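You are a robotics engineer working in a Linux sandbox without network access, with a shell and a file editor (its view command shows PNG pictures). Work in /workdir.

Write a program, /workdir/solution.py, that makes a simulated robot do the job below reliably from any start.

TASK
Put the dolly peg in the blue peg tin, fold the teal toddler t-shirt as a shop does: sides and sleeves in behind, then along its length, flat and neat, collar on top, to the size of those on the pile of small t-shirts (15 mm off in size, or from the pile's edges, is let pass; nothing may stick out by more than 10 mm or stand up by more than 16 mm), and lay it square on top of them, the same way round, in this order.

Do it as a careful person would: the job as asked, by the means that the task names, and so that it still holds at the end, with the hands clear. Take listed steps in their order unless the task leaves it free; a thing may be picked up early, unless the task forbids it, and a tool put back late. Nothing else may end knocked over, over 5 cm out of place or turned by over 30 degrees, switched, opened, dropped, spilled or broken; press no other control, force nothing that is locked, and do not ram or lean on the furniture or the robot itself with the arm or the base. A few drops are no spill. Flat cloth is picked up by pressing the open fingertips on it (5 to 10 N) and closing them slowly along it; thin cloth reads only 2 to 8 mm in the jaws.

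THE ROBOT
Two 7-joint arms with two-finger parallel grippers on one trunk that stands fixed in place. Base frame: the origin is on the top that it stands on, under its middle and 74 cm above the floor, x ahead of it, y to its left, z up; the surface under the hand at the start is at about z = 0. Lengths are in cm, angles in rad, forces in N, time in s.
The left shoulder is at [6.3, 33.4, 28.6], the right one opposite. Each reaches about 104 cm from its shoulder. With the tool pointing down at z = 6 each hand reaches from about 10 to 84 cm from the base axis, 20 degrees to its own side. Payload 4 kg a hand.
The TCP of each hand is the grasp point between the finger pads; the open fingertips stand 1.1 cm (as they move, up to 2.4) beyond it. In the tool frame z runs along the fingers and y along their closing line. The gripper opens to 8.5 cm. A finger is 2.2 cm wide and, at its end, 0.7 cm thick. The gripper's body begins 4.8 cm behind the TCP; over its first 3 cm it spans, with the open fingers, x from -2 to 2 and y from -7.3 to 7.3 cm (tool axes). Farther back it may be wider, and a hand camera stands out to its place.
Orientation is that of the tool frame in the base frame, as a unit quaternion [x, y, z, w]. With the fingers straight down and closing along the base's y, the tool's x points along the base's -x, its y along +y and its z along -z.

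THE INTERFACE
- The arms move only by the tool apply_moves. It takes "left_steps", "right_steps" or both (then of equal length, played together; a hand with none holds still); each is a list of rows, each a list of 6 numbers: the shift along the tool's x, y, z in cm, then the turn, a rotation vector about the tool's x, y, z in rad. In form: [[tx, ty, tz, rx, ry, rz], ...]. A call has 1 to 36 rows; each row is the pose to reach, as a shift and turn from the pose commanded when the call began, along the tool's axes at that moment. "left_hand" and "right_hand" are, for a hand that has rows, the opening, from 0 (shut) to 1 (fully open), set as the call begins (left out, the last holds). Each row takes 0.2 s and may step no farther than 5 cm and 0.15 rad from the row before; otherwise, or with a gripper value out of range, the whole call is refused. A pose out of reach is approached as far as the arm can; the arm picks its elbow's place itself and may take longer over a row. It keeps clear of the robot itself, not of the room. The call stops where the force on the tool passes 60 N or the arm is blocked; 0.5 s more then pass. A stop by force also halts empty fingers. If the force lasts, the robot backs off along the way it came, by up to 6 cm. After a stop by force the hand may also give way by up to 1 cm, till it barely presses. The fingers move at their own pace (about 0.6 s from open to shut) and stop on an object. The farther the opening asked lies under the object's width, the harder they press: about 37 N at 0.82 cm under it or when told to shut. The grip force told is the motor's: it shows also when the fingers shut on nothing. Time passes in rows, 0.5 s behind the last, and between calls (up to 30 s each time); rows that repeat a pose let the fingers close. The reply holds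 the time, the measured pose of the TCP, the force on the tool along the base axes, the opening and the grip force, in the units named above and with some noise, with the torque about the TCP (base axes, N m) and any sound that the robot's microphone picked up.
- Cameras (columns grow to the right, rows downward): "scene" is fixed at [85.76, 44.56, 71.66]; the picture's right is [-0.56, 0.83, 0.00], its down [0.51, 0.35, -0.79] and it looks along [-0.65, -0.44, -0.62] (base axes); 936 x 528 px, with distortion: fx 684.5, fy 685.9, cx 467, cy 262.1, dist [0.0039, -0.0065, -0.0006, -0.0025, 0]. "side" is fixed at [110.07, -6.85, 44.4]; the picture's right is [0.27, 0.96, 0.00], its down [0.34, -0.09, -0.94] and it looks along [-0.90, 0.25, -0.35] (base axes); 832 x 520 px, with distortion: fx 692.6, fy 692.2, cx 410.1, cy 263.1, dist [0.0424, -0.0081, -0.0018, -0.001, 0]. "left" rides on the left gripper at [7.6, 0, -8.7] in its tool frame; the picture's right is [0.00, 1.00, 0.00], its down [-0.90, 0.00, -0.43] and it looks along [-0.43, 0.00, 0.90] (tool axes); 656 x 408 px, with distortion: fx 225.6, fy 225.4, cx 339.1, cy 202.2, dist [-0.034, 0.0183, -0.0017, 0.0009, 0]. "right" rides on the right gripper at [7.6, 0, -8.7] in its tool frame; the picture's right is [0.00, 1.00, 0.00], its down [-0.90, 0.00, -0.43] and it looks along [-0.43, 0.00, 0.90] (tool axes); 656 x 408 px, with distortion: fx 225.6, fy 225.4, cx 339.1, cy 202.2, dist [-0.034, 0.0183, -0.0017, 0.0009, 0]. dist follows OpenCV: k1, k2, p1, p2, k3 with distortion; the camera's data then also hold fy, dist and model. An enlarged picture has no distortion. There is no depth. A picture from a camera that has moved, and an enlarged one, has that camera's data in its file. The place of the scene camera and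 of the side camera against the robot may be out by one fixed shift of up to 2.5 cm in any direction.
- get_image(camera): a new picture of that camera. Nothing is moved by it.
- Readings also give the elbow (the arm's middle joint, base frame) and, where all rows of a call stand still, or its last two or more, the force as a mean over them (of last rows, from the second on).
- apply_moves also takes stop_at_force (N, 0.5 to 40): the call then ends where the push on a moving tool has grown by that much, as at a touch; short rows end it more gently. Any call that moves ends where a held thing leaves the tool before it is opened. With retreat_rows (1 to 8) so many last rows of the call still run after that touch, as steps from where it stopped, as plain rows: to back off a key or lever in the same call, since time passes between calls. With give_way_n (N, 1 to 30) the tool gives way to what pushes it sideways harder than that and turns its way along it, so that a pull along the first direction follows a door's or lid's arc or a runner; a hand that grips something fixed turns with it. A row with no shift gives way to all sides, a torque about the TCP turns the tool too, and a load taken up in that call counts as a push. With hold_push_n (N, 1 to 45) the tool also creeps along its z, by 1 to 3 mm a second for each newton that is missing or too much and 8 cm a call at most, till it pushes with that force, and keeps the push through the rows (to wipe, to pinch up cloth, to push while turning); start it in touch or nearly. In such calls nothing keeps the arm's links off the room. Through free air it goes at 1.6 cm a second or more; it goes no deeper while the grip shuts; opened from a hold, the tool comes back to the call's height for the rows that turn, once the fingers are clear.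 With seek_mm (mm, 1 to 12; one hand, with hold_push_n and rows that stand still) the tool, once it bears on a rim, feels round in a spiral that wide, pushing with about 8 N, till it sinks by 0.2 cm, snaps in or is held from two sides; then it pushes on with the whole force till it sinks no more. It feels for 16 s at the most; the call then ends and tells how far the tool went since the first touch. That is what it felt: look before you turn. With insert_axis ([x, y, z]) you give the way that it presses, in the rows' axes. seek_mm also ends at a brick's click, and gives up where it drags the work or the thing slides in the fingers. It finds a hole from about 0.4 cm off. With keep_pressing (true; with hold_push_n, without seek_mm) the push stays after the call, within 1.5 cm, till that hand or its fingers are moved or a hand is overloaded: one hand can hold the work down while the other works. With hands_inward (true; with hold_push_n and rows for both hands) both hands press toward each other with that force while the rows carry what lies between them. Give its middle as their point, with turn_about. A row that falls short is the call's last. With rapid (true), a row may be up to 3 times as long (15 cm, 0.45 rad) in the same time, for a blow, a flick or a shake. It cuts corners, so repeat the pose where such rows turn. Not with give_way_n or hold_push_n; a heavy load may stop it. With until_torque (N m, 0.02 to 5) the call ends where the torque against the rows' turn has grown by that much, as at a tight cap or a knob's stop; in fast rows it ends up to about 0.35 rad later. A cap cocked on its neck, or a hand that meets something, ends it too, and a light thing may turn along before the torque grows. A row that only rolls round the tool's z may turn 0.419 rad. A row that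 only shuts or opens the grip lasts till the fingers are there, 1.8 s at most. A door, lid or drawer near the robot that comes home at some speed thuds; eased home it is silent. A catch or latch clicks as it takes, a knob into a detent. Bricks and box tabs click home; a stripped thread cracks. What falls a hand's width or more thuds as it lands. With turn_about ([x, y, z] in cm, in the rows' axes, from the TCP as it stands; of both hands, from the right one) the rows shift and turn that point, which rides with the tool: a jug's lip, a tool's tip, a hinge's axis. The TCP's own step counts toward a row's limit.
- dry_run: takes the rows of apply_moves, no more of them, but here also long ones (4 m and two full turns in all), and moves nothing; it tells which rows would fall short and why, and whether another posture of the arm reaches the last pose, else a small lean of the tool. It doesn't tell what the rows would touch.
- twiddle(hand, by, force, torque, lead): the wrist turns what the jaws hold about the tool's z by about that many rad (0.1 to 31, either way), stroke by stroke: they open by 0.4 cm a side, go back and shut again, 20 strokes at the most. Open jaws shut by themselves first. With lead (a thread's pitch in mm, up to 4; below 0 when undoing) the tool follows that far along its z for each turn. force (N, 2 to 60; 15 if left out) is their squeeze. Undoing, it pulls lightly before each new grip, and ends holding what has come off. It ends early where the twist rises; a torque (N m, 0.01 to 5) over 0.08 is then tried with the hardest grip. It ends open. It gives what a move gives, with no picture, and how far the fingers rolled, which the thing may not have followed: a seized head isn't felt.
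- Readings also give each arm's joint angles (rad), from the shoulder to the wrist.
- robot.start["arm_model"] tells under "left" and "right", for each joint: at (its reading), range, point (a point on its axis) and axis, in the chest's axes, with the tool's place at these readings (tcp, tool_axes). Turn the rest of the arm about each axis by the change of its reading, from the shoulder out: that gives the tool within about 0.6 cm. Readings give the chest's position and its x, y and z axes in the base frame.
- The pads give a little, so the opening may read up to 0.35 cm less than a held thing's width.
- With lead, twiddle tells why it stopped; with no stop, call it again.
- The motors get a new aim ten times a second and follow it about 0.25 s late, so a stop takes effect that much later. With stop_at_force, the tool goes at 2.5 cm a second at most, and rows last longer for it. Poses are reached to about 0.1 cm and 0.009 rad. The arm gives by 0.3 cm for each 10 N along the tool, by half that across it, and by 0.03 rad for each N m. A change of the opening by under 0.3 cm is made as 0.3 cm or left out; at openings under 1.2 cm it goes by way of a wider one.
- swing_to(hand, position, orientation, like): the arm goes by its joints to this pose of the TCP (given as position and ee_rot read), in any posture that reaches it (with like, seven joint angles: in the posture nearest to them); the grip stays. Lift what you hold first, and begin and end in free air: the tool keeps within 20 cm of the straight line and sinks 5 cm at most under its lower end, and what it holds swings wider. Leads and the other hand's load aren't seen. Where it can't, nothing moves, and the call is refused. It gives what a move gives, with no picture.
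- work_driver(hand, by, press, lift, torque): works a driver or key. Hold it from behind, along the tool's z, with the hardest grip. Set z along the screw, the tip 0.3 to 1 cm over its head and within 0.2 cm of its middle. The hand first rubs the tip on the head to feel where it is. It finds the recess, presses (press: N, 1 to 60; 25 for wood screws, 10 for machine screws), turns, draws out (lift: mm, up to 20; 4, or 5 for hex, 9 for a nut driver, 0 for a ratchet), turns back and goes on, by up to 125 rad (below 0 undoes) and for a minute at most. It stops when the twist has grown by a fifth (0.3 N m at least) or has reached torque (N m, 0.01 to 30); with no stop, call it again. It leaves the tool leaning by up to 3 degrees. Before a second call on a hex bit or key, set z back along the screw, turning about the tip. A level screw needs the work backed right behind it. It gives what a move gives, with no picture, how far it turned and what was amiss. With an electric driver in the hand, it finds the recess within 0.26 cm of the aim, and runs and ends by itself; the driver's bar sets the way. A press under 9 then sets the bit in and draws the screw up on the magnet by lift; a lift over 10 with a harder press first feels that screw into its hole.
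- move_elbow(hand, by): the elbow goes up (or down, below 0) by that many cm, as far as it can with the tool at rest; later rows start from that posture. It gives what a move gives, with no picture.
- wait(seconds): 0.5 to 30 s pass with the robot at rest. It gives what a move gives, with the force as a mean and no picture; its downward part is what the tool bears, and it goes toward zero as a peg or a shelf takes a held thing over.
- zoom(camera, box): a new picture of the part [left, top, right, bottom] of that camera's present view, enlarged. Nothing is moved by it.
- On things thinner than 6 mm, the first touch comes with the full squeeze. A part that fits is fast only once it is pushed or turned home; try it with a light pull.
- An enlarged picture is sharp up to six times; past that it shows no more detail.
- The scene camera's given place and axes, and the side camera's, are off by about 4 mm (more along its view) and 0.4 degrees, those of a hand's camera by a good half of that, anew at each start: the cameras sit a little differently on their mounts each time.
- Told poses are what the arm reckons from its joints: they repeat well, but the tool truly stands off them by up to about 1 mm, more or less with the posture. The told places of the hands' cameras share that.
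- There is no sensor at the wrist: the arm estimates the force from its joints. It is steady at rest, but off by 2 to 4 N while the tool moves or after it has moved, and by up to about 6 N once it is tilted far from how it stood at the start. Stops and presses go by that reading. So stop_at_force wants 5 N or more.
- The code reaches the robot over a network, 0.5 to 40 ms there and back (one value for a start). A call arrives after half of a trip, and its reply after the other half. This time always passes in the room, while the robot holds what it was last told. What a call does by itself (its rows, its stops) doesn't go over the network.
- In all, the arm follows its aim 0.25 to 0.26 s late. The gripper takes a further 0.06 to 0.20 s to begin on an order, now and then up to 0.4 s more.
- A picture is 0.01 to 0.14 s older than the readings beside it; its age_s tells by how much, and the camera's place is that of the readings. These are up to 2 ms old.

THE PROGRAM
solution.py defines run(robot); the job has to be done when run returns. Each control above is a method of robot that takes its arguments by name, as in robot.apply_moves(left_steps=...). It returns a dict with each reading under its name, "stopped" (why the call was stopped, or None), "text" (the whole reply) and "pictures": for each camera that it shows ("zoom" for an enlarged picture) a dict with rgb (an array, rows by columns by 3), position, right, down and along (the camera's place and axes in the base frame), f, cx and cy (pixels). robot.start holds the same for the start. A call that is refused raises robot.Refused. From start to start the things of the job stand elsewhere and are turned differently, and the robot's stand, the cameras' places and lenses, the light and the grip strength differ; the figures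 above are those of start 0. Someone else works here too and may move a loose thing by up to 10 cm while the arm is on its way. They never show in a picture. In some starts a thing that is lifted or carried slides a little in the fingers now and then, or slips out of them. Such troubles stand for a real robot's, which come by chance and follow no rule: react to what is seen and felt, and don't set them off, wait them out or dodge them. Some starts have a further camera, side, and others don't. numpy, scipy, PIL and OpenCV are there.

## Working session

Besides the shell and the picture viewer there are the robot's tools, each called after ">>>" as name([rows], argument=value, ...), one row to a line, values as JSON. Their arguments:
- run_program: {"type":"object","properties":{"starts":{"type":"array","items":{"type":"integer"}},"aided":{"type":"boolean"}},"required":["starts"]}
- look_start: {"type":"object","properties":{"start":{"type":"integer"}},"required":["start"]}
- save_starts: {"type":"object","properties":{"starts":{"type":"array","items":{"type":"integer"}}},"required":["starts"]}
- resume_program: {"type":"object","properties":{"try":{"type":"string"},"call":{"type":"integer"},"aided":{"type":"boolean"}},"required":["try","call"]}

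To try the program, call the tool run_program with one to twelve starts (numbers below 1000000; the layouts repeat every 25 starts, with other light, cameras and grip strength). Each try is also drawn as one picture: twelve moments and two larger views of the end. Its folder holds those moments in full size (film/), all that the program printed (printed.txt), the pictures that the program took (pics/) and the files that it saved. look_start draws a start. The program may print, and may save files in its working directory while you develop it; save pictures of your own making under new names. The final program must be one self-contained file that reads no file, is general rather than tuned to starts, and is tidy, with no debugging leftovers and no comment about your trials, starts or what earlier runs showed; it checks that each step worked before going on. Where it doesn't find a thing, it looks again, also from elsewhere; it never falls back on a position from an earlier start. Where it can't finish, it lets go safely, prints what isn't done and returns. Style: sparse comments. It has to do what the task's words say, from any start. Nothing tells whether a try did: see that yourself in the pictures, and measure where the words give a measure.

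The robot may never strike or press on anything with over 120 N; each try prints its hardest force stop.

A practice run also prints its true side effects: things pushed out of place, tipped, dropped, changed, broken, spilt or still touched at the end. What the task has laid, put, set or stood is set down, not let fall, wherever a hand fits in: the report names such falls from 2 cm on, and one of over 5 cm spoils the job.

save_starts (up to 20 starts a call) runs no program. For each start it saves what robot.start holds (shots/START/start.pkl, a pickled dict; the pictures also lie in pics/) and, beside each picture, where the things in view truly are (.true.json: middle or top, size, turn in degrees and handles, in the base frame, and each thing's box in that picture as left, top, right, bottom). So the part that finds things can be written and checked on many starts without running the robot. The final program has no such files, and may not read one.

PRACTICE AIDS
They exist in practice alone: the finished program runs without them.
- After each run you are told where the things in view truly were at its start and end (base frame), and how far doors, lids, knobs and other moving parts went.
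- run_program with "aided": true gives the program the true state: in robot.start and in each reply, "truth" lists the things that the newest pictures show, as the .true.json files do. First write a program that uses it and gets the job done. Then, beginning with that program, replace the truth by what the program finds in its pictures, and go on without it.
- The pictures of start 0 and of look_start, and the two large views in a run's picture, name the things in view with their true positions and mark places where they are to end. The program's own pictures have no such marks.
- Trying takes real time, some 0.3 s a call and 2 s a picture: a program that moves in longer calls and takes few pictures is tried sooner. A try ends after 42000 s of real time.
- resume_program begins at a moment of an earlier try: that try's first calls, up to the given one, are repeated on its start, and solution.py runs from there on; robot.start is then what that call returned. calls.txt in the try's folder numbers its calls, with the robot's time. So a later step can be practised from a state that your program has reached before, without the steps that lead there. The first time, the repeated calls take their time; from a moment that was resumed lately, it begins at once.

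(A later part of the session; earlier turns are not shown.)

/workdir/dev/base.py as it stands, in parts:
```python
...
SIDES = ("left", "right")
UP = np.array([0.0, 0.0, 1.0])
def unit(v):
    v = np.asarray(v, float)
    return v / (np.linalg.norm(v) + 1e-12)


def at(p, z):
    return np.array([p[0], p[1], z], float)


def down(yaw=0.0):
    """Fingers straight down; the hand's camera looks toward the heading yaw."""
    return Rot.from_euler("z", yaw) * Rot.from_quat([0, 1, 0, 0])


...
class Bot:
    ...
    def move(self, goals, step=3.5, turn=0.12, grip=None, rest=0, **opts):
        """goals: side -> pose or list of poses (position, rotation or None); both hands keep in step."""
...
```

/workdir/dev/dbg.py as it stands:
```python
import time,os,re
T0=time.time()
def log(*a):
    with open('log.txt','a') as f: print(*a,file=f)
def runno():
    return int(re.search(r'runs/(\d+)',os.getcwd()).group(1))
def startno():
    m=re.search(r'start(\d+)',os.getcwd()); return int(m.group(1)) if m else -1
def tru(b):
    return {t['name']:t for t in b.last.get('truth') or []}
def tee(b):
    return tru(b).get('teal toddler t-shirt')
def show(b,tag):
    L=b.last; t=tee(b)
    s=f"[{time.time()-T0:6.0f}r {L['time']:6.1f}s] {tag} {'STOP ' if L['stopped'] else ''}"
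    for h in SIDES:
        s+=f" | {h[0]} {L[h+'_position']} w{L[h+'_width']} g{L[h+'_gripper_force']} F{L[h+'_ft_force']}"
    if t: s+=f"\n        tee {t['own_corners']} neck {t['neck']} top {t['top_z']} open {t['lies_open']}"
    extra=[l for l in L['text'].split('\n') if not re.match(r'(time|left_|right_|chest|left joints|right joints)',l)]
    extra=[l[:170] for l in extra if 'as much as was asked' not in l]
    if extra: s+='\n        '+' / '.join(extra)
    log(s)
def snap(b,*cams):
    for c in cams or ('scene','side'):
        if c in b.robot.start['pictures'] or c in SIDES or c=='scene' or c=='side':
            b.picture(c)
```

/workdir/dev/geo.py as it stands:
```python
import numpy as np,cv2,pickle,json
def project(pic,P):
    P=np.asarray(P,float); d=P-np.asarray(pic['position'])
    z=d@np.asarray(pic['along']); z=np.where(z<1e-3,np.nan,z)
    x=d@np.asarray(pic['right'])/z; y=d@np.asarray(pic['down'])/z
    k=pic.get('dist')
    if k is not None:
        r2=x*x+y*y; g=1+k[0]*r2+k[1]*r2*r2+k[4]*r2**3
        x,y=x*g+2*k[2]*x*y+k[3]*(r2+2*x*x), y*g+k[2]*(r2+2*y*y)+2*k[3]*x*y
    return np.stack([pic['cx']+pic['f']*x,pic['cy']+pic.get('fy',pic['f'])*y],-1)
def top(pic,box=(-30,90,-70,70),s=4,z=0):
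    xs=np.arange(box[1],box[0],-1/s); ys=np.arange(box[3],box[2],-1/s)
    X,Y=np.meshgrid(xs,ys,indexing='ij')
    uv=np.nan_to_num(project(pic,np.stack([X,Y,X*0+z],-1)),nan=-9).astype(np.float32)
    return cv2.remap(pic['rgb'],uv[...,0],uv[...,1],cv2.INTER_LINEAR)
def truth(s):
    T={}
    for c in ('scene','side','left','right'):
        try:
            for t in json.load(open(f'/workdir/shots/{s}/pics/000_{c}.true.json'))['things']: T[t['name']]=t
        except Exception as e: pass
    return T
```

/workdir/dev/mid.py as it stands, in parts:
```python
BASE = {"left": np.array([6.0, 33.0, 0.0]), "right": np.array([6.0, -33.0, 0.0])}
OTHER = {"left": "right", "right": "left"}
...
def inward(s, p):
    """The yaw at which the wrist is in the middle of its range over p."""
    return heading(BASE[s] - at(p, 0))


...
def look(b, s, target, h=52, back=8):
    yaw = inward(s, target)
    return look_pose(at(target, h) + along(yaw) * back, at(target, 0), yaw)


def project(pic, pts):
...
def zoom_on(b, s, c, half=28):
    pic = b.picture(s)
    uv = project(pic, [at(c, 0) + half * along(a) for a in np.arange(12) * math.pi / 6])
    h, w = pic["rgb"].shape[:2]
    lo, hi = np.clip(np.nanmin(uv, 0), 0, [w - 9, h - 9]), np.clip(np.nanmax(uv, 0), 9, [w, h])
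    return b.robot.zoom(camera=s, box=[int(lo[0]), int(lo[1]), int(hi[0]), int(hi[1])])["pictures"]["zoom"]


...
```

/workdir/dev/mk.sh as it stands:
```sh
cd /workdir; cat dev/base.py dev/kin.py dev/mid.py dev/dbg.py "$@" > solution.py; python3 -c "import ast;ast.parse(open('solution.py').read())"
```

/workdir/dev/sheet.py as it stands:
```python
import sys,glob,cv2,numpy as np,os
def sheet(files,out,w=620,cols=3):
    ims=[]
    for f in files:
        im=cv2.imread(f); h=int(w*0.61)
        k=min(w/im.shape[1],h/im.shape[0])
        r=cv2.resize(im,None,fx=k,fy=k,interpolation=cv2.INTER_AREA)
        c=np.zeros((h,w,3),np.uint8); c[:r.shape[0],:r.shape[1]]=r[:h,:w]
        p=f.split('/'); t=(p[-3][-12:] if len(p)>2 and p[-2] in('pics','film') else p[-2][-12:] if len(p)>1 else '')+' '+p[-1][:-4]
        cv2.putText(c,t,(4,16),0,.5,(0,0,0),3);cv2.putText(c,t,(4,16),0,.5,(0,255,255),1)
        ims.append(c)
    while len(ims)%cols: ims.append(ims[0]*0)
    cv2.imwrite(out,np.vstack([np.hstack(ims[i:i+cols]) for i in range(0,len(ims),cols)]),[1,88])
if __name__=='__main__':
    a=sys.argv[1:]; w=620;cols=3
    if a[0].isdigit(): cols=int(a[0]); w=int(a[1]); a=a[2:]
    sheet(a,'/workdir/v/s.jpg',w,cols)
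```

>>> resume_program(try="005_start43", call=14, aided=true)

```text
start 43: the program ran to its end; ended at 59 s after 23 calls; force stops 0; side effects: none; picture: runs/006_start43/film.png
truly, at the start (base frame, cm): dolly peg middle [42.1, -27.7, 0.8], turned -107.0 degrees; peg tin top [60.9, -19.9, 0.4], turned 65.0 degrees; teal toddler t-shirt middle [41.7, 5.1, 2.3], its own corners (two of the hem, then the upper outer ends) [[32.8, 3.5, 0.2], [39.5, -2.7, 1.5], [46.9, -4.0, 1.1], [38.7, 15.4, 0.1]], the middle of its top edge [52.3, 1.3, 1.5], 24% lying open; folded red t-shirt middle [25.2, -23.6, 3.0], turned -109.0 degrees; folded cream t-shirt middle [25.3, -24.5, 1.0], turned -111.0 degrees; blue peg tin middle [60.9, -19.9, 1.8], turned 65.0 degrees; green tape gun middle [37.9, 44.2, 2.9], turned 5.0 degrees
truly, at the end (base frame, cm): dolly peg middle [42.1, -27.7, 0.8], turned -107.0 degrees; peg tin top [60.9, -19.9, 0.4], turned 65.0 degrees; teal toddler t-shirt middle [45.7, 13.8, 0.7], its own corners (two of the hem, then the upper outer ends) [[57.0, 23.0, 2.4], [57.9, 3.3, 0.6], [34.9, -5.1, 0.7], [37.1, 28.7, 2.4]], the middle of its top edge [28.0, 14.4, 0.2], 73% lying open; green tape gun middle [37.9, 44.2, 2.9], turned 5.0 degrees; brown carton right top flap middle [43.0, 63.0, 0.4], turned to -0.0 degrees (shut 90.0, open 0.0); brown carton right wall middle [34.5, 63.0, 0.4], turned to 2.0 degrees (shut 90.0, open 0.0); brown carton back top flap middle [43.4, 66.5, 1.1], turned to 0.0 degrees (shut 90.0, open 0.0); brown carton back wall middle [34.5, 66.5, 1.1], turned to 178.0 degrees (shut 90.0, open 0.0); brown carton right bottom flap middle [26.0, 63.0, 0.4], turned to -0.0 degrees (shut 90.0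, open 0.0); brown carton back bottom flap middle [25.6, 66.5, 1.1], turned to 0.0 degrees (shut 90.0, open 0.0)
truly, parts that move: brown carton right top flap turns from 90 (shut) to 0 (open) degrees: -0 at the start, -0 to -0 on the way, -0 at the end; brown carton right wall turns from 90 (shut) to 0 (open) degrees: 2 at the start, 2 to 2 on the way, 2 at the end; brown carton back top flap turns from 90 (shut) to 0 (open) degrees: 0 at the start, 0 to 0 on the way, 0 at the end; brown carton back wall turns from 90 (shut) to 0 (open) degrees: 178 at the start, 178 to 178 on the way, 178 at the end; brown carton back bottom flap turns from 90 (shut) to 0 (open) degrees: 0 at the start, 0 to 0 on the way, 0 at the end; brown carton right bottom flap turns from 90 (shut) to 0 (open) degrees: -0 at the start, -0 to -0 on the way, -0 at the end
```

>>> resume_program(try="005_start43", call=14, aided=true)

```text
start 43: the program ran to its end; ended at 58 s after 23 calls; force stops 0; side effects: none; picture: runs/007_start43/film.png
truly, at the start (base frame, cm): dolly peg middle [42.1, -27.7, 0.8], turned -107.0 degrees; peg tin top [60.9, -19.9, 0.4], turned 65.0 degrees; teal toddler t-shirt middle [41.7, 5.1, 2.3], its own corners (two of the hem, then the upper outer ends) [[32.8, 3.5, 0.2], [39.5, -2.7, 1.5], [46.9, -4.0, 1.1], [38.7, 15.4, 0.1]], the middle of its top edge [52.3, 1.3, 1.5], 24% lying open; folded red t-shirt middle [25.2, -23.6, 3.0], turned -109.0 degrees; folded cream t-shirt middle [25.3, -24.5, 1.0], turned -111.0 degrees; blue peg tin middle [60.9, -19.9, 1.8], turned 65.0 degrees; green tape gun middle [37.9, 44.2, 2.9], turned 5.0 degrees
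truly, at the end (base frame, cm): dolly peg middle [42.1, -27.7, 0.8], turned -107.0 degrees; peg tin top [60.9, -19.9, 0.4], turned 65.0 degrees; teal toddler t-shirt middle [44.0, 13.2, 0.7], its own corners (two of the hem, then the upper outer ends) [[57.7, 23.9, 2.2], [58.0, 0.1, 1.5], [34.9, -3.8, 0.1], [33.2, 29.4, 1.6]], the middle of its top edge [26.7, 11.8, 0.7], 76% lying open; green tape gun middle [37.9, 44.2, 2.9], turned 5.0 degrees; brown carton right top flap middle [43.0, 63.0, 0.4], turned to -0.0 degrees (shut 90.0, open 0.0); brown carton right wall middle [34.5, 63.0, 0.4], turned to 2.0 degrees (shut 90.0, open 0.0); brown carton back top flap middle [43.4, 66.5, 1.1], turned to 0.0 degrees (shut 90.0, open 0.0); brown carton back wall middle [34.5, 66.5, 1.1], turned to 178.0 degrees (shut 90.0, open 0.0); brown carton right bottom flap middle [26.0, 63.0, 0.4], turned to -0.0 degrees (shut 90.0, open 0.0); brown carton back bottom flap middle [25.6, 66.5, 1.1], turned to 0.0 degrees (shut 90.0, open 0.0)
truly, parts that move: brown carton back top flap turns from 90 (shut) to 0 (open) degrees: 0 at the start, 0 to 0 on the way, 0 at the end; brown carton right bottom flap turns from 90 (shut) to 0 (open) degrees: -0 at the start, -0 to -0 on the way, -0 at the end; brown carton back wall turns from 90 (shut) to 0 (open) degrees: 178 at the start, 178 to 178 on the way, 178 at the end; brown carton back bottom flap turns from 90 (shut) to 0 (open) degrees: 0 at the start, 0 to 0 on the way, 0 at the end; brown carton right top flap turns from 90 (shut) to 0 (open) degrees: -0 at the start, -0 to -0 on the way, -0 at the end; brown carton right wall turns from 90 (shut) to 0 (open) degrees: 2 at the start, 2 to 2 on the way, 2 at the end
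```

```bash
cd /workdir; for r in 006 007; do ls -l --time-style=full-iso runs/${r}_start43/{solution.py,log.txt}; cat runs/${r}_start43/log.txt | cut -c1-200; done; python3 dev/sheet.py 4 470 $(ls runs/006_start43/pics/*.png | tail -12 | grep -v right) $(ls runs/007_start43/pics/*.png | tail -12| grep -v right)
```

```text
-rw-r--r-- 1 agent agent  2111 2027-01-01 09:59:46.936315762 +0000 runs/006_start43/log.txt
-rw-r--r-- 1 agent agent 10462 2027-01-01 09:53:27.288801334 +0000 runs/006_start43/solution.py
variant 0
[   135r   32.0s] open  | l [42.19, 32.0, 2.75] w4.04 g0.7 F[0.8, -0.8, 1.7] | r [33.37, -1.93, 41.71] w8.52 g0.1 F[-0.4, 0.1, 0.6]
        tee [[32.4, 11.3, 0.2], [45.6, -8.0, 0.2], [43.3, -1.7, 0.1], [39.8, 33.1, 0.6]] neck [43.0, 14.9, 0.3] top 4.0 open 0.42
[   142r   35.1s] over  | l [35.17, 10.9, 13.9] w4.04 g0.0 F[2.0, 1.4, -1.3] | r [46.03, -5.19, 14.01] w8.52 g0.1 F[-0.9, -0.5, 0.4]
        tee [[32.4, 11.3, 0.2], [45.6, -8.0, 0.2], [43.3, -1.7, 0.1], [39.5, 33.4, 0.6]] neck [43.0, 14.9, 0.3] top 4.0 open 0.42
[   168r   40.0s] touch STOP  | l [35.16, 10.84, 2.77] w3.04 g0.4 F[1.4, 0.5, 1.9] | r [46.06, -5.19, 2.79] w2.95 g0.5 F[0.3, 0.8, 3.6]
        tee [[32.4, 11.3, 0.1], [45.7, -8.2, 0.3], [43.3, -1.7, 0.1], [39.5, 33.4, 0.6]] neck [43.0, 14.9, 0.3] top 4.0 open 0.43
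[   215r   45.5s] shut  | l [35.23, 10.8, 2.81] w0.36 g10.6 F[2.4, -0.1, 2.6] | r [46.01, -5.18, 2.8] w0.29 g5.3 F[-0.4, 0.9, 3.0]
        tee [[33.0, 10.3, 0.1], [45.5, -6.9, 0.9], [43.6, -2.3, 0.1], [39.6, 33.5, 0.6]] neck [43.0, 14.8, 0.3] top 3.9 open 0.41
[   273r   49.8s] hang  | l [31.99, 22.24, 47.98] w0.36 g10.8 F[0.0, -2.6, -0.7] | r [31.97, 1.83, 47.87] w0.24 g5.3 F[0.4, 2.7, -0.5]
        tee [[31.7, 23.0, 44.0], [32.3, 2.0, 43.7], [33.7, -0.2, 18.0], [32.7, 26.7, 18.9]] neck [34.1, 13.8, 11.8] top 47.8 open 0.18
[   328r   53.3s] laid  | l [60.11, 22.16, 3.03] w0.36 g10.5 F[-1.7, -0.3, 8.4] | r [60.02, 1.8, 2.86] w0.24 g5.4 F[0.5, 2.0, 3.2]
        tee [[57.1, 21.6, 0.7], [58.1, 2.4, 0.3], [34.6, -5.0, 0.7], [37.1, 28.7, 2.4]] neck [28.0, 14.4, 0.2] top 3.4 open 0.73
[   364r   55.4s] open  | l [60.2, 22.14, 3.13] w2.95 g0.0 F[1.0, 0.1, 0.4] | r [60.01, 1.86, 2.97] w2.95 g0.1 F[1.1, 0.4, 1.1]
        tee [[57.2, 22.9, 1.8], [58.1, 3.7, 0.5], [35.0, -5.1, 0.7], [37.2, 28.7, 2.4]] neck [28.1, 14.4, 0.2] top 3.5 open 0.72
[   379r   58.8s] look  | l [40.11, 45.05, 30.01] w2.95 g0.0 F[0.2, -1.3, -1.1] | r [33.76, 1.73, 41.52] w2.95 g0.1 F[0.5, 0.3, 0.8]
        tee [[57.0, 23.0, 2.4], [57.9, 3.3, 0.6], [34.9, -5.1, 0.7], [37.1, 28.7, 2.4]] neck [28.0, 14.4, 0.2] top 4.7 open 0.73
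-rw-r--r-- 1 agent agent  2121 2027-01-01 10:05:50.018474243 +0000 runs/007_start43/log.txt
-rw-r--r-- 1 agent agent 10462 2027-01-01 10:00:13.061004210 +0000 runs/007_start43/solution.py
variant 1
[    55r   32.8s] open  | l [42.19, 31.97, 2.94] w4.04 g0.0 F[0.6, -0.5, 0.1] | r [33.37, -1.93, 41.71] w8.52 g0.1 F[-0.6, 0.1, 0.6]
        tee [[32.4, 11.3, 0.2], [45.6, -8.0, 0.2], [43.3, -1.7, 0.1], [39.7, 33.5, 0.8]] neck [43.0, 14.9, 0.3] top 4.0 open 0.42
[    70r   37.1s] over  | l [35.15, 10.86, 13.96] w4.04 g0.0 F[2.1, 2.4, -1.9] | r [45.98, -5.18, 13.98] w8.52 g0.1 F[0.6, -0.7, 0.9]
        tee [[32.4, 11.3, 0.2], [45.6, -8.0, 0.2], [43.3, -1.7, 0.1], [39.6, 33.9, 0.8]] neck [43.0, 14.9, 0.3] top 4.0 open 0.42
[   118r   41.9s] touch STOP  | l [35.18, 10.81, 2.64] w3.04 g0.1 F[1.4, -0.7, 0.6] | r [46.02, -5.12, 2.77] w2.95 g0.2 F[0.7, -0.8, 2.6]
        tee [[32.4, 11.1, 0.4], [45.7, -8.1, 0.1], [43.3, -1.7, 0.1], [39.6, 33.9, 0.8]] neck [43.0, 14.9, 0.3] top 3.8 open 0.43
[   163r   44.0s] shut  | l [35.17, 10.75, 2.68] w0.43 g28.5 F[0.8, -0.1, 2.9] | r [46.05, -5.16, 2.82] w0.36 g28.9 F[-0.1, 0.2, 3.1]
        tee [[32.8, 11.3, 0.4], [46.3, -7.6, 0.2], [42.8, -1.9, 0.1], [39.9, 33.9, 0.8]] neck [43.0, 14.9, 0.3] top 3.6 open 0.41
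[   231r   47.6s] hang  | l [31.96, 22.19, 48.0] w0.4 g28.7 F[-0.5, -1.1, -1.1] | r [31.99, 1.87, 47.94] w0.32 g29.0 F[-0.2, 2.4, -0.1]
        tee [[31.6, 23.4, 45.3], [32.6, -0.1, 44.4], [35.8, -1.6, 17.0], [32.4, 27.2, 17.4]] neck [32.5, 13.2, 11.0] top 47.1 open 0.17
[   294r   51.2s] laid  | l [60.02, 22.19, 2.95] w0.4 g28.6 F[0.8, 0.2, 5.1] | r [60.1, 1.75, 2.95] w0.32 g28.7 F[1.4, 0.1, 3.7]
        tee [[58.7, 23.6, 1.3], [58.8, -0.3, 0.4], [34.9, -3.8, 0.1], [33.2, 29.4, 1.6]] neck [26.8, 11.8, 0.9] top 3.5 open 0.76
[   323r   52.7s] open  | l [60.06, 22.18, 2.92] w3.0 g0.1 F[2.1, -0.8, 1.4] | r [60.13, 1.72, 2.91] w3.04 g0.0 F[1.7, 0.2, 0.8]
        tee [[57.4, 23.6, 1.3], [57.5, -0.3, 0.4], [34.9, -3.8, 0.1], [33.2, 29.4, 1.6]] neck [26.7, 11.8, 0.7] top 3.3 open 0.75
[   336r   58.0s] look  | l [39.95, 45.02, 29.96] w3.0 g0.0 F[1.3, -1.0, -0.2] | r [33.86, 1.79, 41.52] w3.04 g0.0 F[-0.1, 0.7, 0.5]
        tee [[57.7, 23.9, 2.2], [58.0, 0.1, 1.5], [34.9, -3.8, 0.1], [33.2, 29.4, 1.6]] neck [26.7, 11.8, 0.7] top 3.3 open 0.76
```

View /workdir/v/s.jpg

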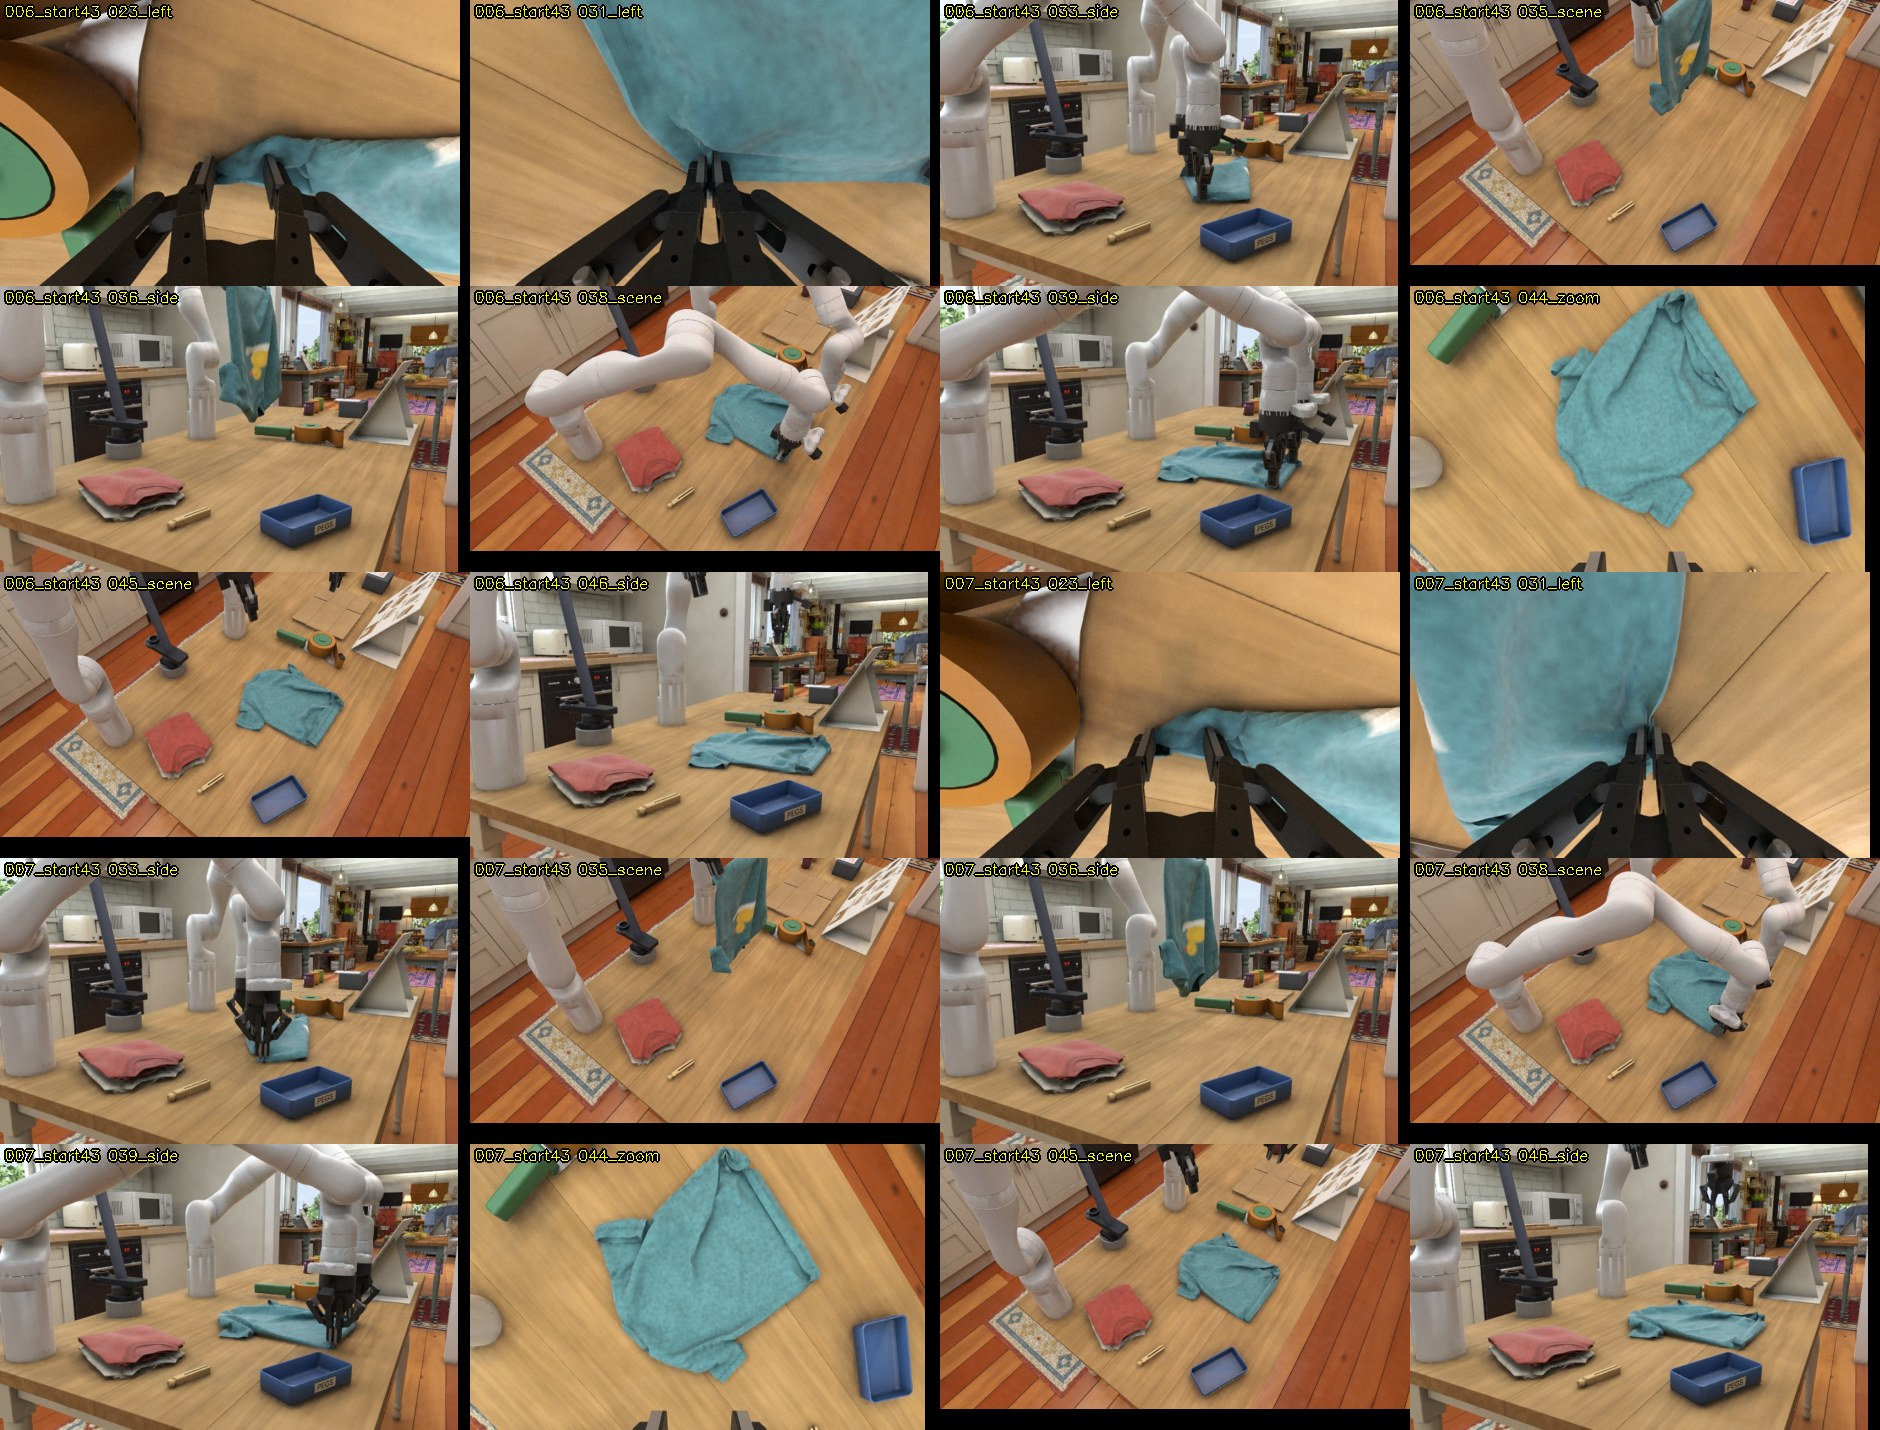

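```bash
cd /workdir; cat >> dev/geo.py <<'E'
def loadpic(f):
    f=f[:-4] if f.endswith('.png') else f
    p=json.load(open(f+'.json'))
    for k in ('position','right','down','along','dist'):
        if k in p: p[k]=np.array(p[k])
    p['rgb']=cv2.imread(f+'.png')[:,:,::-1].copy()
    return p
def topgrid(pic,c,half=26,s=16,z=0.3):
    box=(c[0]-half,c[0]+half,c[1]-half,c[1]+half)
    im=top(pic,box,s,z)[:,:,::-1].copy()
    for x in range(int(np.ceil(box[0]/5))*5,int(box[1])+1,5):
        r=int((box[1]-x)*s); cv2.line(im,(0,r),(8,r),(0,0,0),1); cv2.putText(im,str(x),(9,r+4),0,.4,(0,0,0),1)
        for y in range(int(np.ceil(box[2]/5))*5,int(box[3])+1,5):
            q=int((box[3]-y)*s); cv2.circle(im,(q,r),1,(255,255,255),-1); cv2.putText(im,str(y),(q-6,12),0,.4,(0,0,0),1)
    return im
E
cd dev; python3 -c "
from geo import *
cv2.imwrite('/workdir/v/s.jpg',np.hstack([topgrid(loadpic(f'/workdir/runs/{r}_start43/pics/044_zoom'),(43,12),23,18) for r in ('006','007')]))"
```

```text
(no output)
```

View /workdir/v/s.jpg

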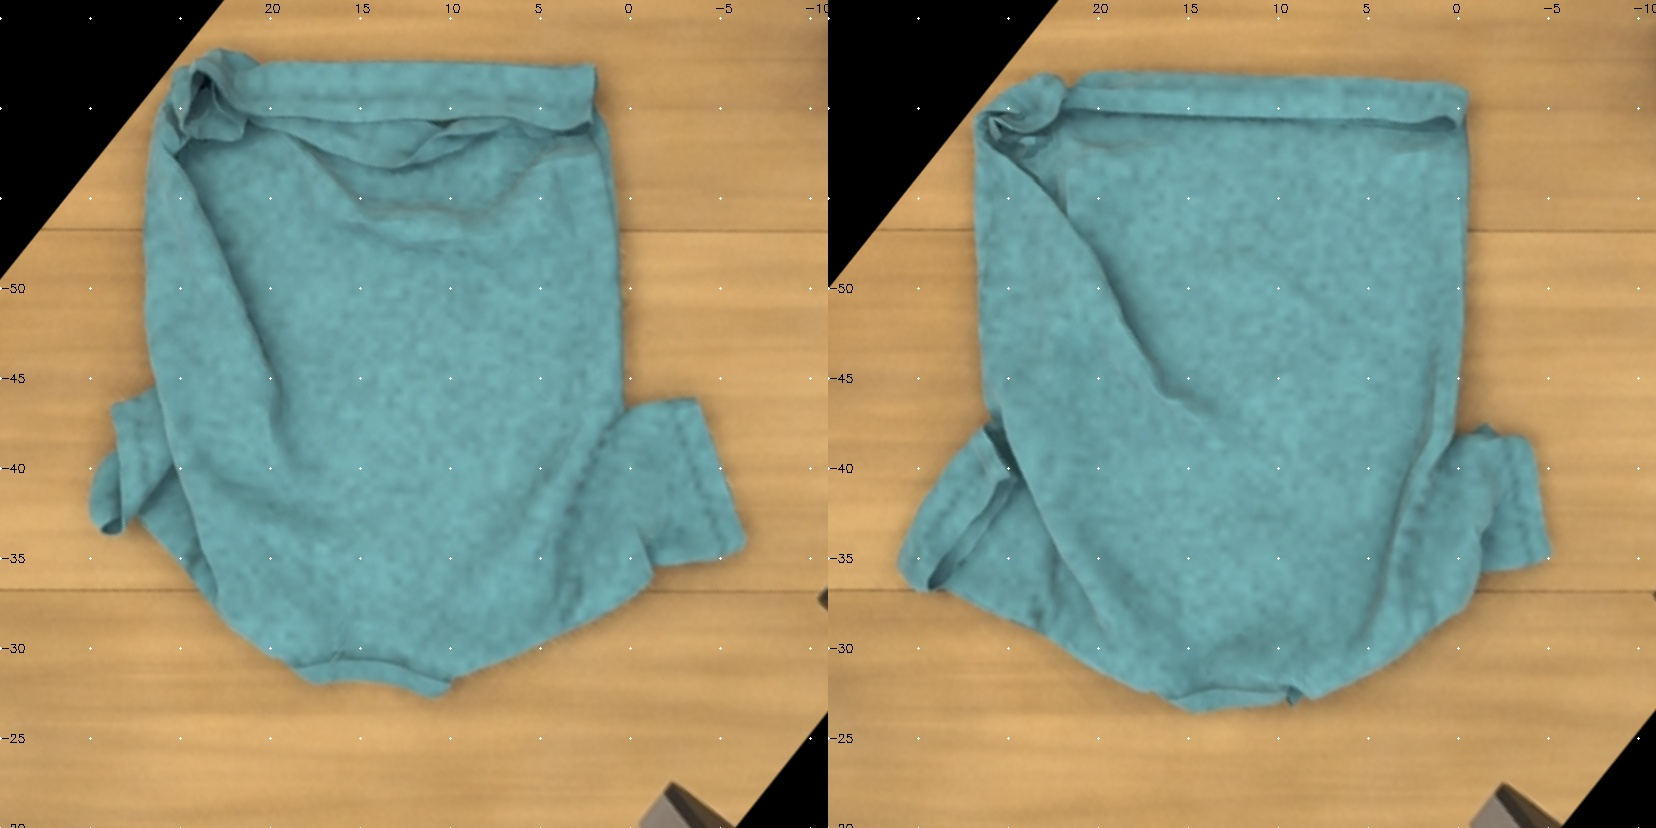

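```bash
cd /workdir; cat >> dev/mid.py <<'E'


def lean(s, p, r, a):
    out = unit(at(p, 0) - BASE[s])
    return Rot.from_rotvec(np.cross(out, UP) * a) * r


def go(b, *ws, **k):
    k = dict(dict(step=4.5, turn=.145), **k)
    return b.move({s: [w[s] for w in ws] for s in ws[0]}, **k)


class Top:
    def __init__(self, pic, c, half=30, s=10, z=0.4):
        self.c, self.half, self.s = np.array(c[:2], float), half, s
        g = half - (np.arange(2 * half * s) + .5) / s
        X, Y = np.meshgrid(c[0] + g, c[1] + g, indexing="ij")
        uv = np.nan_to_num(project(pic, np.stack([X, Y, X * 0 + z], -1)), nan=-9).astype(np.float32)
        self.rgb = cv2.remap(pic["rgb"], uv[..., 0], uv[..., 1], cv2.INTER_LINEAR)
        f = cv2.GaussianBlur(self.rgb, (0, 0), 1).astype(float) + 1
        m = ((f[..., 1] / f[..., 0] > 1.08) & (f[..., 2] / f[..., 0] > 1.0) & (f[..., 2] / f[..., 1] < 1.35) & (f[..., 1] > 35)).astype(np.uint8)
        m = cv2.morphologyEx(m, cv2.MORPH_OPEN, np.ones((3, 3)))
        cs = cv2.findContours(m, cv2.RETR_EXTERNAL, cv2.CHAIN_APPROX_NONE)[0]
        self.cont = max(cs, key=cv2.contourArea)[:, 0]
        self.area = cv2.contourArea(self.cont) / s / s
        self.edge = np.stack([c[0] + half - (self.cont[:, 1] + .5) / s, c[1] + half - (self.cont[:, 0] + .5) / s, 0 * self.cont[:, 0]], 1)

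    def near(self, p):
        return self.edge[np.argmin(np.linalg.norm(self.edge - at(p, 0), axis=1))]

    def far(self, d, p=None, r=5):
        e = self.edge if p is None else self.edge[np.linalg.norm(self.edge - at(p, 0), axis=1) < r]
        return e[np.argmax(e @ at(d, 0))]


def scan(b, c, tag, s="right"):
    o = OTHER[s]
    park = np.array([42, 48 if o == "left" else -48, 28.])
    up = lambda h: (b.cmd[h][0] * [1, 1, 0] + [0, 0, max(b.cmd[h][0][2], 12)], None)
    go(b, {s: up(s), o: up(o)}, {s: look(b, s, c), o: (park, down(inward(o, park)))}, step=4.9, grip={s: 8.5} if b.cmd[s][0][2] > 8 else None)
    show(b, 'look ' + tag)
    pic = zoom_on(b, s, c)
    t = Top(pic, c)
    im = Top(pic, c, 25, 16).rgb[:, :, ::-1].copy()
    for x in range(-50, 100, 5):
        for y in range(-50, 100, 5):
            q = (int((c[1] + 25 - y) * 16), int((c[0] + 25 - x) * 16))
            cv2.circle(im, q, 1, (255, 255, 255), -1)
            cv2.putText(im, str(y), (q[0] - 6, 40), 0, .45, (0, 0, 0), 1); cv2.putText(im, str(x), (4, q[1] + 4), 0, .45, (0, 0, 0), 1)
    cv2.imwrite(f'top_{tag}.jpg', im)
    log('area', round(t.area), 'box', t.edge.min(0)[:2].round(1), t.edge.max(0)[:2].round(1), tee(b) and {k: v for k, v in tee(b).items() if k not in ('own_corners', 'neck', 'name')})
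    return t


def pinch2(b, targets, opening=2.5, z=2.45, top=9):
    """position-based press"""
    b.move({s: [(at(p, max(top, min(b.cmd[s][0][2], 14))), r), (at(p, 4.0), None)] for s, (p, r) in targets.items()}, grip={s: opening for s in targets}, step=4.8, turn=.145)
    b.move({s: (at(p, z), None) for s, (p, r) in targets.items()}, step=0.8)
    show(b, 'press')
    b.move({s: (at(p, z + .05), None) for s, (p, r) in targets.items()}, step=0.02, grip={s: 0 for s in targets})
    show(b, 'shut')
E
cat > dev/e5.py <<'E'
def run(robot):
    b=Bot(robot); C=[43,12]
    I=Rot.identity(); R=down(math.pi); tilt=Rot.from_euler('y',-0.3)
    pl,pr=np.array([34.6,29.6,0]),np.array([35.8,-3.7,0])
    pinch2(b,{'left':(pl,R),'right':(pr,R)})
    snap(b,'left','right')
    P=lambda x,z,d,t=I:{'left':([x,12+d,z],t*R),'right':([x,12-d,z],t*R)}
    go(b,P(36,12,17.5),P(48,42,19.5,tilt),rest=2); show(b,'hang')
    snap(b)
    go(b,P(56,34,19.5,tilt),P(28,5,19.5),P(26,2.8,20)); show(b,'laid')
    b.move({s:(b.cmd[s][0]+[0,0,.05],None) for s in SIDES},step=.02,grip={'left':3,'right':3}); show(b,'open')
    t=scan(b,C,'ss')
    oc=np.array(tee(b)['own_corners']); neck=at(tee(b)['neck'],0); hem=at(oc[:2].mean(0),0)
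    u=unit(neck-hem); w=np.cross(u,UP)
    pts={}
    for s,k in (('left',1),('right',-1)):
        e=t.edge[np.abs((t.edge-neck)@w-k*10.5)<.3]; e=e[np.argmax(e@u)]
        pts[s]=(e-0.8*u,R)
    log(pts['left'][0],pts['right'][0])
    pinch2(b,pts)
    snap(b,'left','right')
    go(b,P(pts['left'][0][0],12,10.5),P(48,44,10.8,tilt),rest=2); show(b,'hang')
    snap(b)
    go(b,P(58,37,10.8,tilt),P(27,5,10.8),P(25,2.8,10.8)); show(b,'laid')
    b.move({s:(b.cmd[s][0]+[0,0,.05],None) for s in SIDES},step=.02,grip={'left':3,'right':3}); show(b,'open')
    t=scan(b,C,'sh')
E
sh dev/mk.sh dev/e5.py
```

```text
(no output)
```

>>> resume_program(try="007_start43", call=37, aided=true)

```text
start 43: the program ran to its end; ended at 101 s after 26 calls; force stops 0; side effects: none; picture: runs/008_start43/film.png
truly, at the start (base frame, cm): dolly peg middle [42.1, -27.7, 0.8], turned -107.0 degrees; peg tin top [60.9, -19.9, 0.4], turned 65.0 degrees; teal toddler t-shirt middle [41.7, 5.1, 2.3], its own corners (two of the hem, then the upper outer ends) [[32.8, 3.5, 0.2], [39.5, -2.7, 1.5], [46.9, -4.0, 1.1], [38.7, 15.4, 0.1]], the middle of its top edge [52.3, 1.3, 1.5], 24% lying open; folded red t-shirt middle [25.2, -23.6, 3.0], turned -109.0 degrees; folded cream t-shirt middle [25.3, -24.5, 1.0], turned -111.0 degrees; blue peg tin middle [60.9, -19.9, 1.8], turned 65.0 degrees; green tape gun middle [37.9, 44.2, 2.9], turned 5.0 degrees
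truly, at the end (base frame, cm): dolly peg middle [42.1, -27.7, 0.8], turned -107.0 degrees; peg tin top [60.9, -19.9, 0.4], turned 65.0 degrees; teal toddler t-shirt middle [37.1, 12.9, 0.9], its own corners (two of the hem, then the upper outer ends) [[55.1, 25.1, 0.4], [55.2, -0.3, 0.7], [33.0, -4.0, 1.6], [32.6, 27.7, 0.2]], the middle of its top edge [28.6, 11.5, 0.2], 74% lying open; green tape gun middle [37.9, 44.2, 2.9], turned 5.0 degrees; brown carton right top flap middle [43.0, 63.0, 0.4], turned to -0.0 degrees (shut 90.0, open 0.0); brown carton right wall middle [34.5, 63.0, 0.4], turned to 2.0 degrees (shut 90.0, open 0.0); brown carton back top flap middle [43.4, 66.5, 1.1], turned to 0.0 degrees (shut 90.0, open 0.0); brown carton back wall middle [34.5, 66.5, 1.1], turned to 178.0 degrees (shut 90.0, open 0.0); brown carton right bottom flap middle [26.0, 63.0, 0.4], turned to -0.0 degrees (shut 90.0, open 0.0); brown carton back bottom flap middle [25.6, 66.5, 1.1], turned to 0.0 degrees (shut 90.0, open 0.0); brown carton front top flap middle [43.4, 81.5, 0.2], turned to 0.0 degrees (shut 90.0, open 0.0)
truly, parts that move: brown carton back top flap turns from 90 (shut) to 0 (open) degrees: 0 at the start, 0 to 0 on the way, 0 at the end; brown carton right bottom flap turns from 90 (shut) to 0 (open) degrees: -0 at the start, -0 to -0 on the way, -0 at the end; brown carton back wall turns from 90 (shut) to 0 (open) degrees: 178 at the start, 178 to 178 on the way, 178 at the end; brown carton back bottom flap turns from 90 (shut) to 0 (open) degrees: 0 at the start, 0 to 0 on the way, 0 at the end; brown carton right wall turns from 90 (shut) to 0 (open) degrees: 2 at the start, 2 to 2 on the way, 2 at the end; brown carton front top flap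 turns from 90 (shut) to 0 (open) degrees: 0 at the start, 0 to 0 on the way, 0 at the end; brown carton right top flap turns from 90 (shut) to 0 (open) degrees: -0 at the start, -0 to -0 on the way, -0 at the end
```

```bash
cd /workdir; R=runs/008_start43; cat $R/log.txt | cut -c1-180; python3 dev/sheet.py 2 900 $R/top_ss.jpg $R/top_sh.jpg; python3 -c "
import cv2,numpy as np,glob
a=np.hstack([cv2.imread('$R/top_%s.jpg'%t) for t in ('ss','sh')])
f=sorted(glob.glob('$R/pics/*.png')); f=[x for x in f if 'side' in x][-2:]+[x for x in f if 'left' in x][-2:]
b=np.hstack([cv2.resize(cv2.imread(x),(400,250),interpolation=3) for x in f])
cv2.imwrite('v/s.jpg',np.vstack([a,b]))"
```

```text
[   336r   62.4s] press  | l [34.58, 29.64, 2.74] w2.56 g1.2 F[0.3, 0.2, 10.5] | r [35.83, -3.75, 2.62] w2.52 g0.0 F[0.3, -1.1, 4.9]
        tee [[57.7, 23.9, 2.2], [58.0, 0.1, 1.5], [35.0, -3.8, 0.1], [33.2, 29.5, 0.6]] neck [26.7, 11.8, 0.7] top 3.3 open 0.76
[   458r   68.3s] shut  | l [34.62, 29.61, 2.76] w0.29 g28.6 F[1.7, -1.2, 8.9] | r [35.84, -3.69, 2.63] w0.43 g3.0 F[0.9, -0.2, 4.2]
        tee [[57.7, 23.9, 2.2], [58.0, 0.1, 1.5], [34.6, -3.9, 0.1], [33.2, 29.5, 0.5]] neck [26.9, 12.1, 0.9] top 2.9 open 0.76
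[   519r   71.4s] hang  | l [48.04, 31.49, 41.93] w0.29 g28.4 F[-1.2, -1.1, -1.7] | r [48.0, -7.58, 42.03] w0.24 g28.6 F[0.1, 0.4, -0.7]
        tee [[51.2, 25.6, 12.7], [49.6, -2.0, 12.7], [47.6, -7.6, 39.1], [47.3, 31.4, 39.4]] neck [47.0, 12.7, 30.6] top 41.0 open 0.2
[   580r   75.5s] laid  | l [28.7, 31.57, 5.68] w0.29 g28.9 F[2.9, -0.7, 0.6] | r [28.05, -7.57, 5.02] w0.24 g28.6 F[0.1, 0.0, -0.1]
        tee [[58.5, 25.0, 0.3], [57.2, -3.3, 0.7], [26.8, -7.6, 2.4], [27.3, 31.5, 3.4]] neck [33.3, 12.2, 0.3] top 4.0 open 0.79
        left hand out of reach, approached as far as the arm can: row 12 (row 12: joint 4 at its end (1 is at the shoulder); short by 1.0 cm and 0.0 rad)
[   601r   77.4s] open  | l [28.68, 31.58, 5.72] w2.95 g0.1 F[2.6, -0.7, -0.8] | r [28.01, -7.6, 5.0] w3.04 g0.0 F[0.2, -0.1, -0.2]
        tee [[58.5, 24.9, 0.3], [57.0, -3.3, 0.6], [27.0, -8.6, 1.1], [27.2, 31.6, 1.7]] neck [33.3, 12.2, 0.2] top 2.8 open 0.8
[   603r   79.8s] look ss  | l [41.85, 47.93, 28.14] w2.95 g0.1 F[1.0, -0.3, -1.9] | r [34.77, 1.81, 41.65] w3.04 g0.1 F[1.1, 0.9, -0.4]
        tee [[58.5, 24.9, 0.3], [57.0, -3.3, 0.6], [27.0, -8.6, 1.1], [27.2, 31.6, 1.7]] neck [33.3, 12.2, 0.2] top 2.8 open 0.8
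area 972 box [26.4 -9.1] [59.  33.2] {'centre': [38.9, 12.1, 0.7], 'corners': [[27.9, 32.3, 1.6], [27.0, -8.6, 1.1], [57.0, -3.3, 0.6], [58.5, 24.9, 0.3]], 'top_z': 2.8, 'lies_open
[29.14869175 23.20426714  0.        ] [28.04869175  2.20426714  0.        ]
[   627r   83.4s] press  | l [29.13, 23.18, 2.74] w2.48 g0.2 F[0.7, 0.7, 9.9] | r [28.02, 2.32, 2.75] w2.56 g0.1 F[0.3, -0.4, 7.2]
        tee [[58.5, 24.9, 0.3], [57.0, -3.3, 0.7], [26.9, -8.3, 1.0], [26.8, 31.3, 1.5]] neck [33.2, 12.2, 0.2] top 2.6 open 0.81
[   756r   89.3s] shut  | l [29.22, 23.13, 2.75] w0.6 g4.3 F[-0.6, -0.7, 10.4] | r [28.04, 2.33, 2.77] w0.2 g22.9 F[1.0, 0.0, 6.0]
        tee [[58.5, 24.9, 0.3], [56.9, -3.4, 0.6], [26.4, -7.2, 1.2], [26.4, 29.8, 1.4]] neck [33.1, 12.3, 0.3] top 2.7 open 0.79
[   803r   92.7s] hang  | l [47.87, 22.68, 44.02] w0.24 g29.3 F[0.4, -2.3, -1.9] | r [48.15, 1.22, 43.93] w0.2 g22.8 F[0.0, 3.3, -1.0]
        tee [[57.2, 24.3, 15.8], [54.9, 0.4, 14.2], [50.9, -0.3, 31.8], [48.3, 26.1, 32.4]] neck [46.7, 12.0, 35.6] top 43.0 open 0.19
[   867r   97.4s] laid  | l [26.27, 22.75, 4.17] w0.24 g28.8 F[0.3, 0.0, -0.9] | r [24.94, 1.22, 2.83] w0.2 g22.9 F[1.3, 1.1, 1.1]
        tee [[55.1, 25.1, 0.4], [55.2, -0.3, 0.7], [32.9, -3.5, 2.3], [32.6, 27.7, 0.2]] neck [28.4, 11.8, 0.2] top 3.3 open 0.74
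        left hand out of reach, approached as far as the arm can: row 14 (row 14: joint 4 at its end (1 is at the shoulder); short by 1.9 cm and 0.0 rad)
[   879r   98.7s] open  | l [26.27, 22.78, 4.17] w3.04 g0.0 F[0.3, 1.4, -1.1] | r [24.94, 1.22, 2.83] w3.0 g0.0 F[0.5, -0.2, 0.7]
        tee [[55.1, 25.1, 0.4], [55.2, -0.3, 0.7], [32.9, -3.9, 1.8], [32.6, 27.7, 0.2]] neck [28.6, 11.5, 0.2] top 3.3 open 0.74
[   885r  101.1s] look sh  | l [42.13, 48.09, 27.87] w3.04 g0.0 F[1.7, -0.4, -2.1] | r [34.62, 1.82, 41.77] w3.0 g0.0 F[0.7, 0.5, 0.4]
        tee [[55.1, 25.1, 0.4], [55.2, -0.3, 0.7], [33.0, -4.0, 1.6], [32.6, 27.7, 0.2]] neck [28.6, 11.5, 0.2] top 3.3 open 0.74
area 917 box [23.8 -4.4] [56.4 28.2] {'centre': [37.1, 12.9, 0.9], 'corners': [[55.5, 27.1, 0.7], [25.9, 24.3, 1.5], [25.3, -1.0, 0.4], [55.2, -0.3, 0.7]], 'top_z': 3.3, 'lies_open
```

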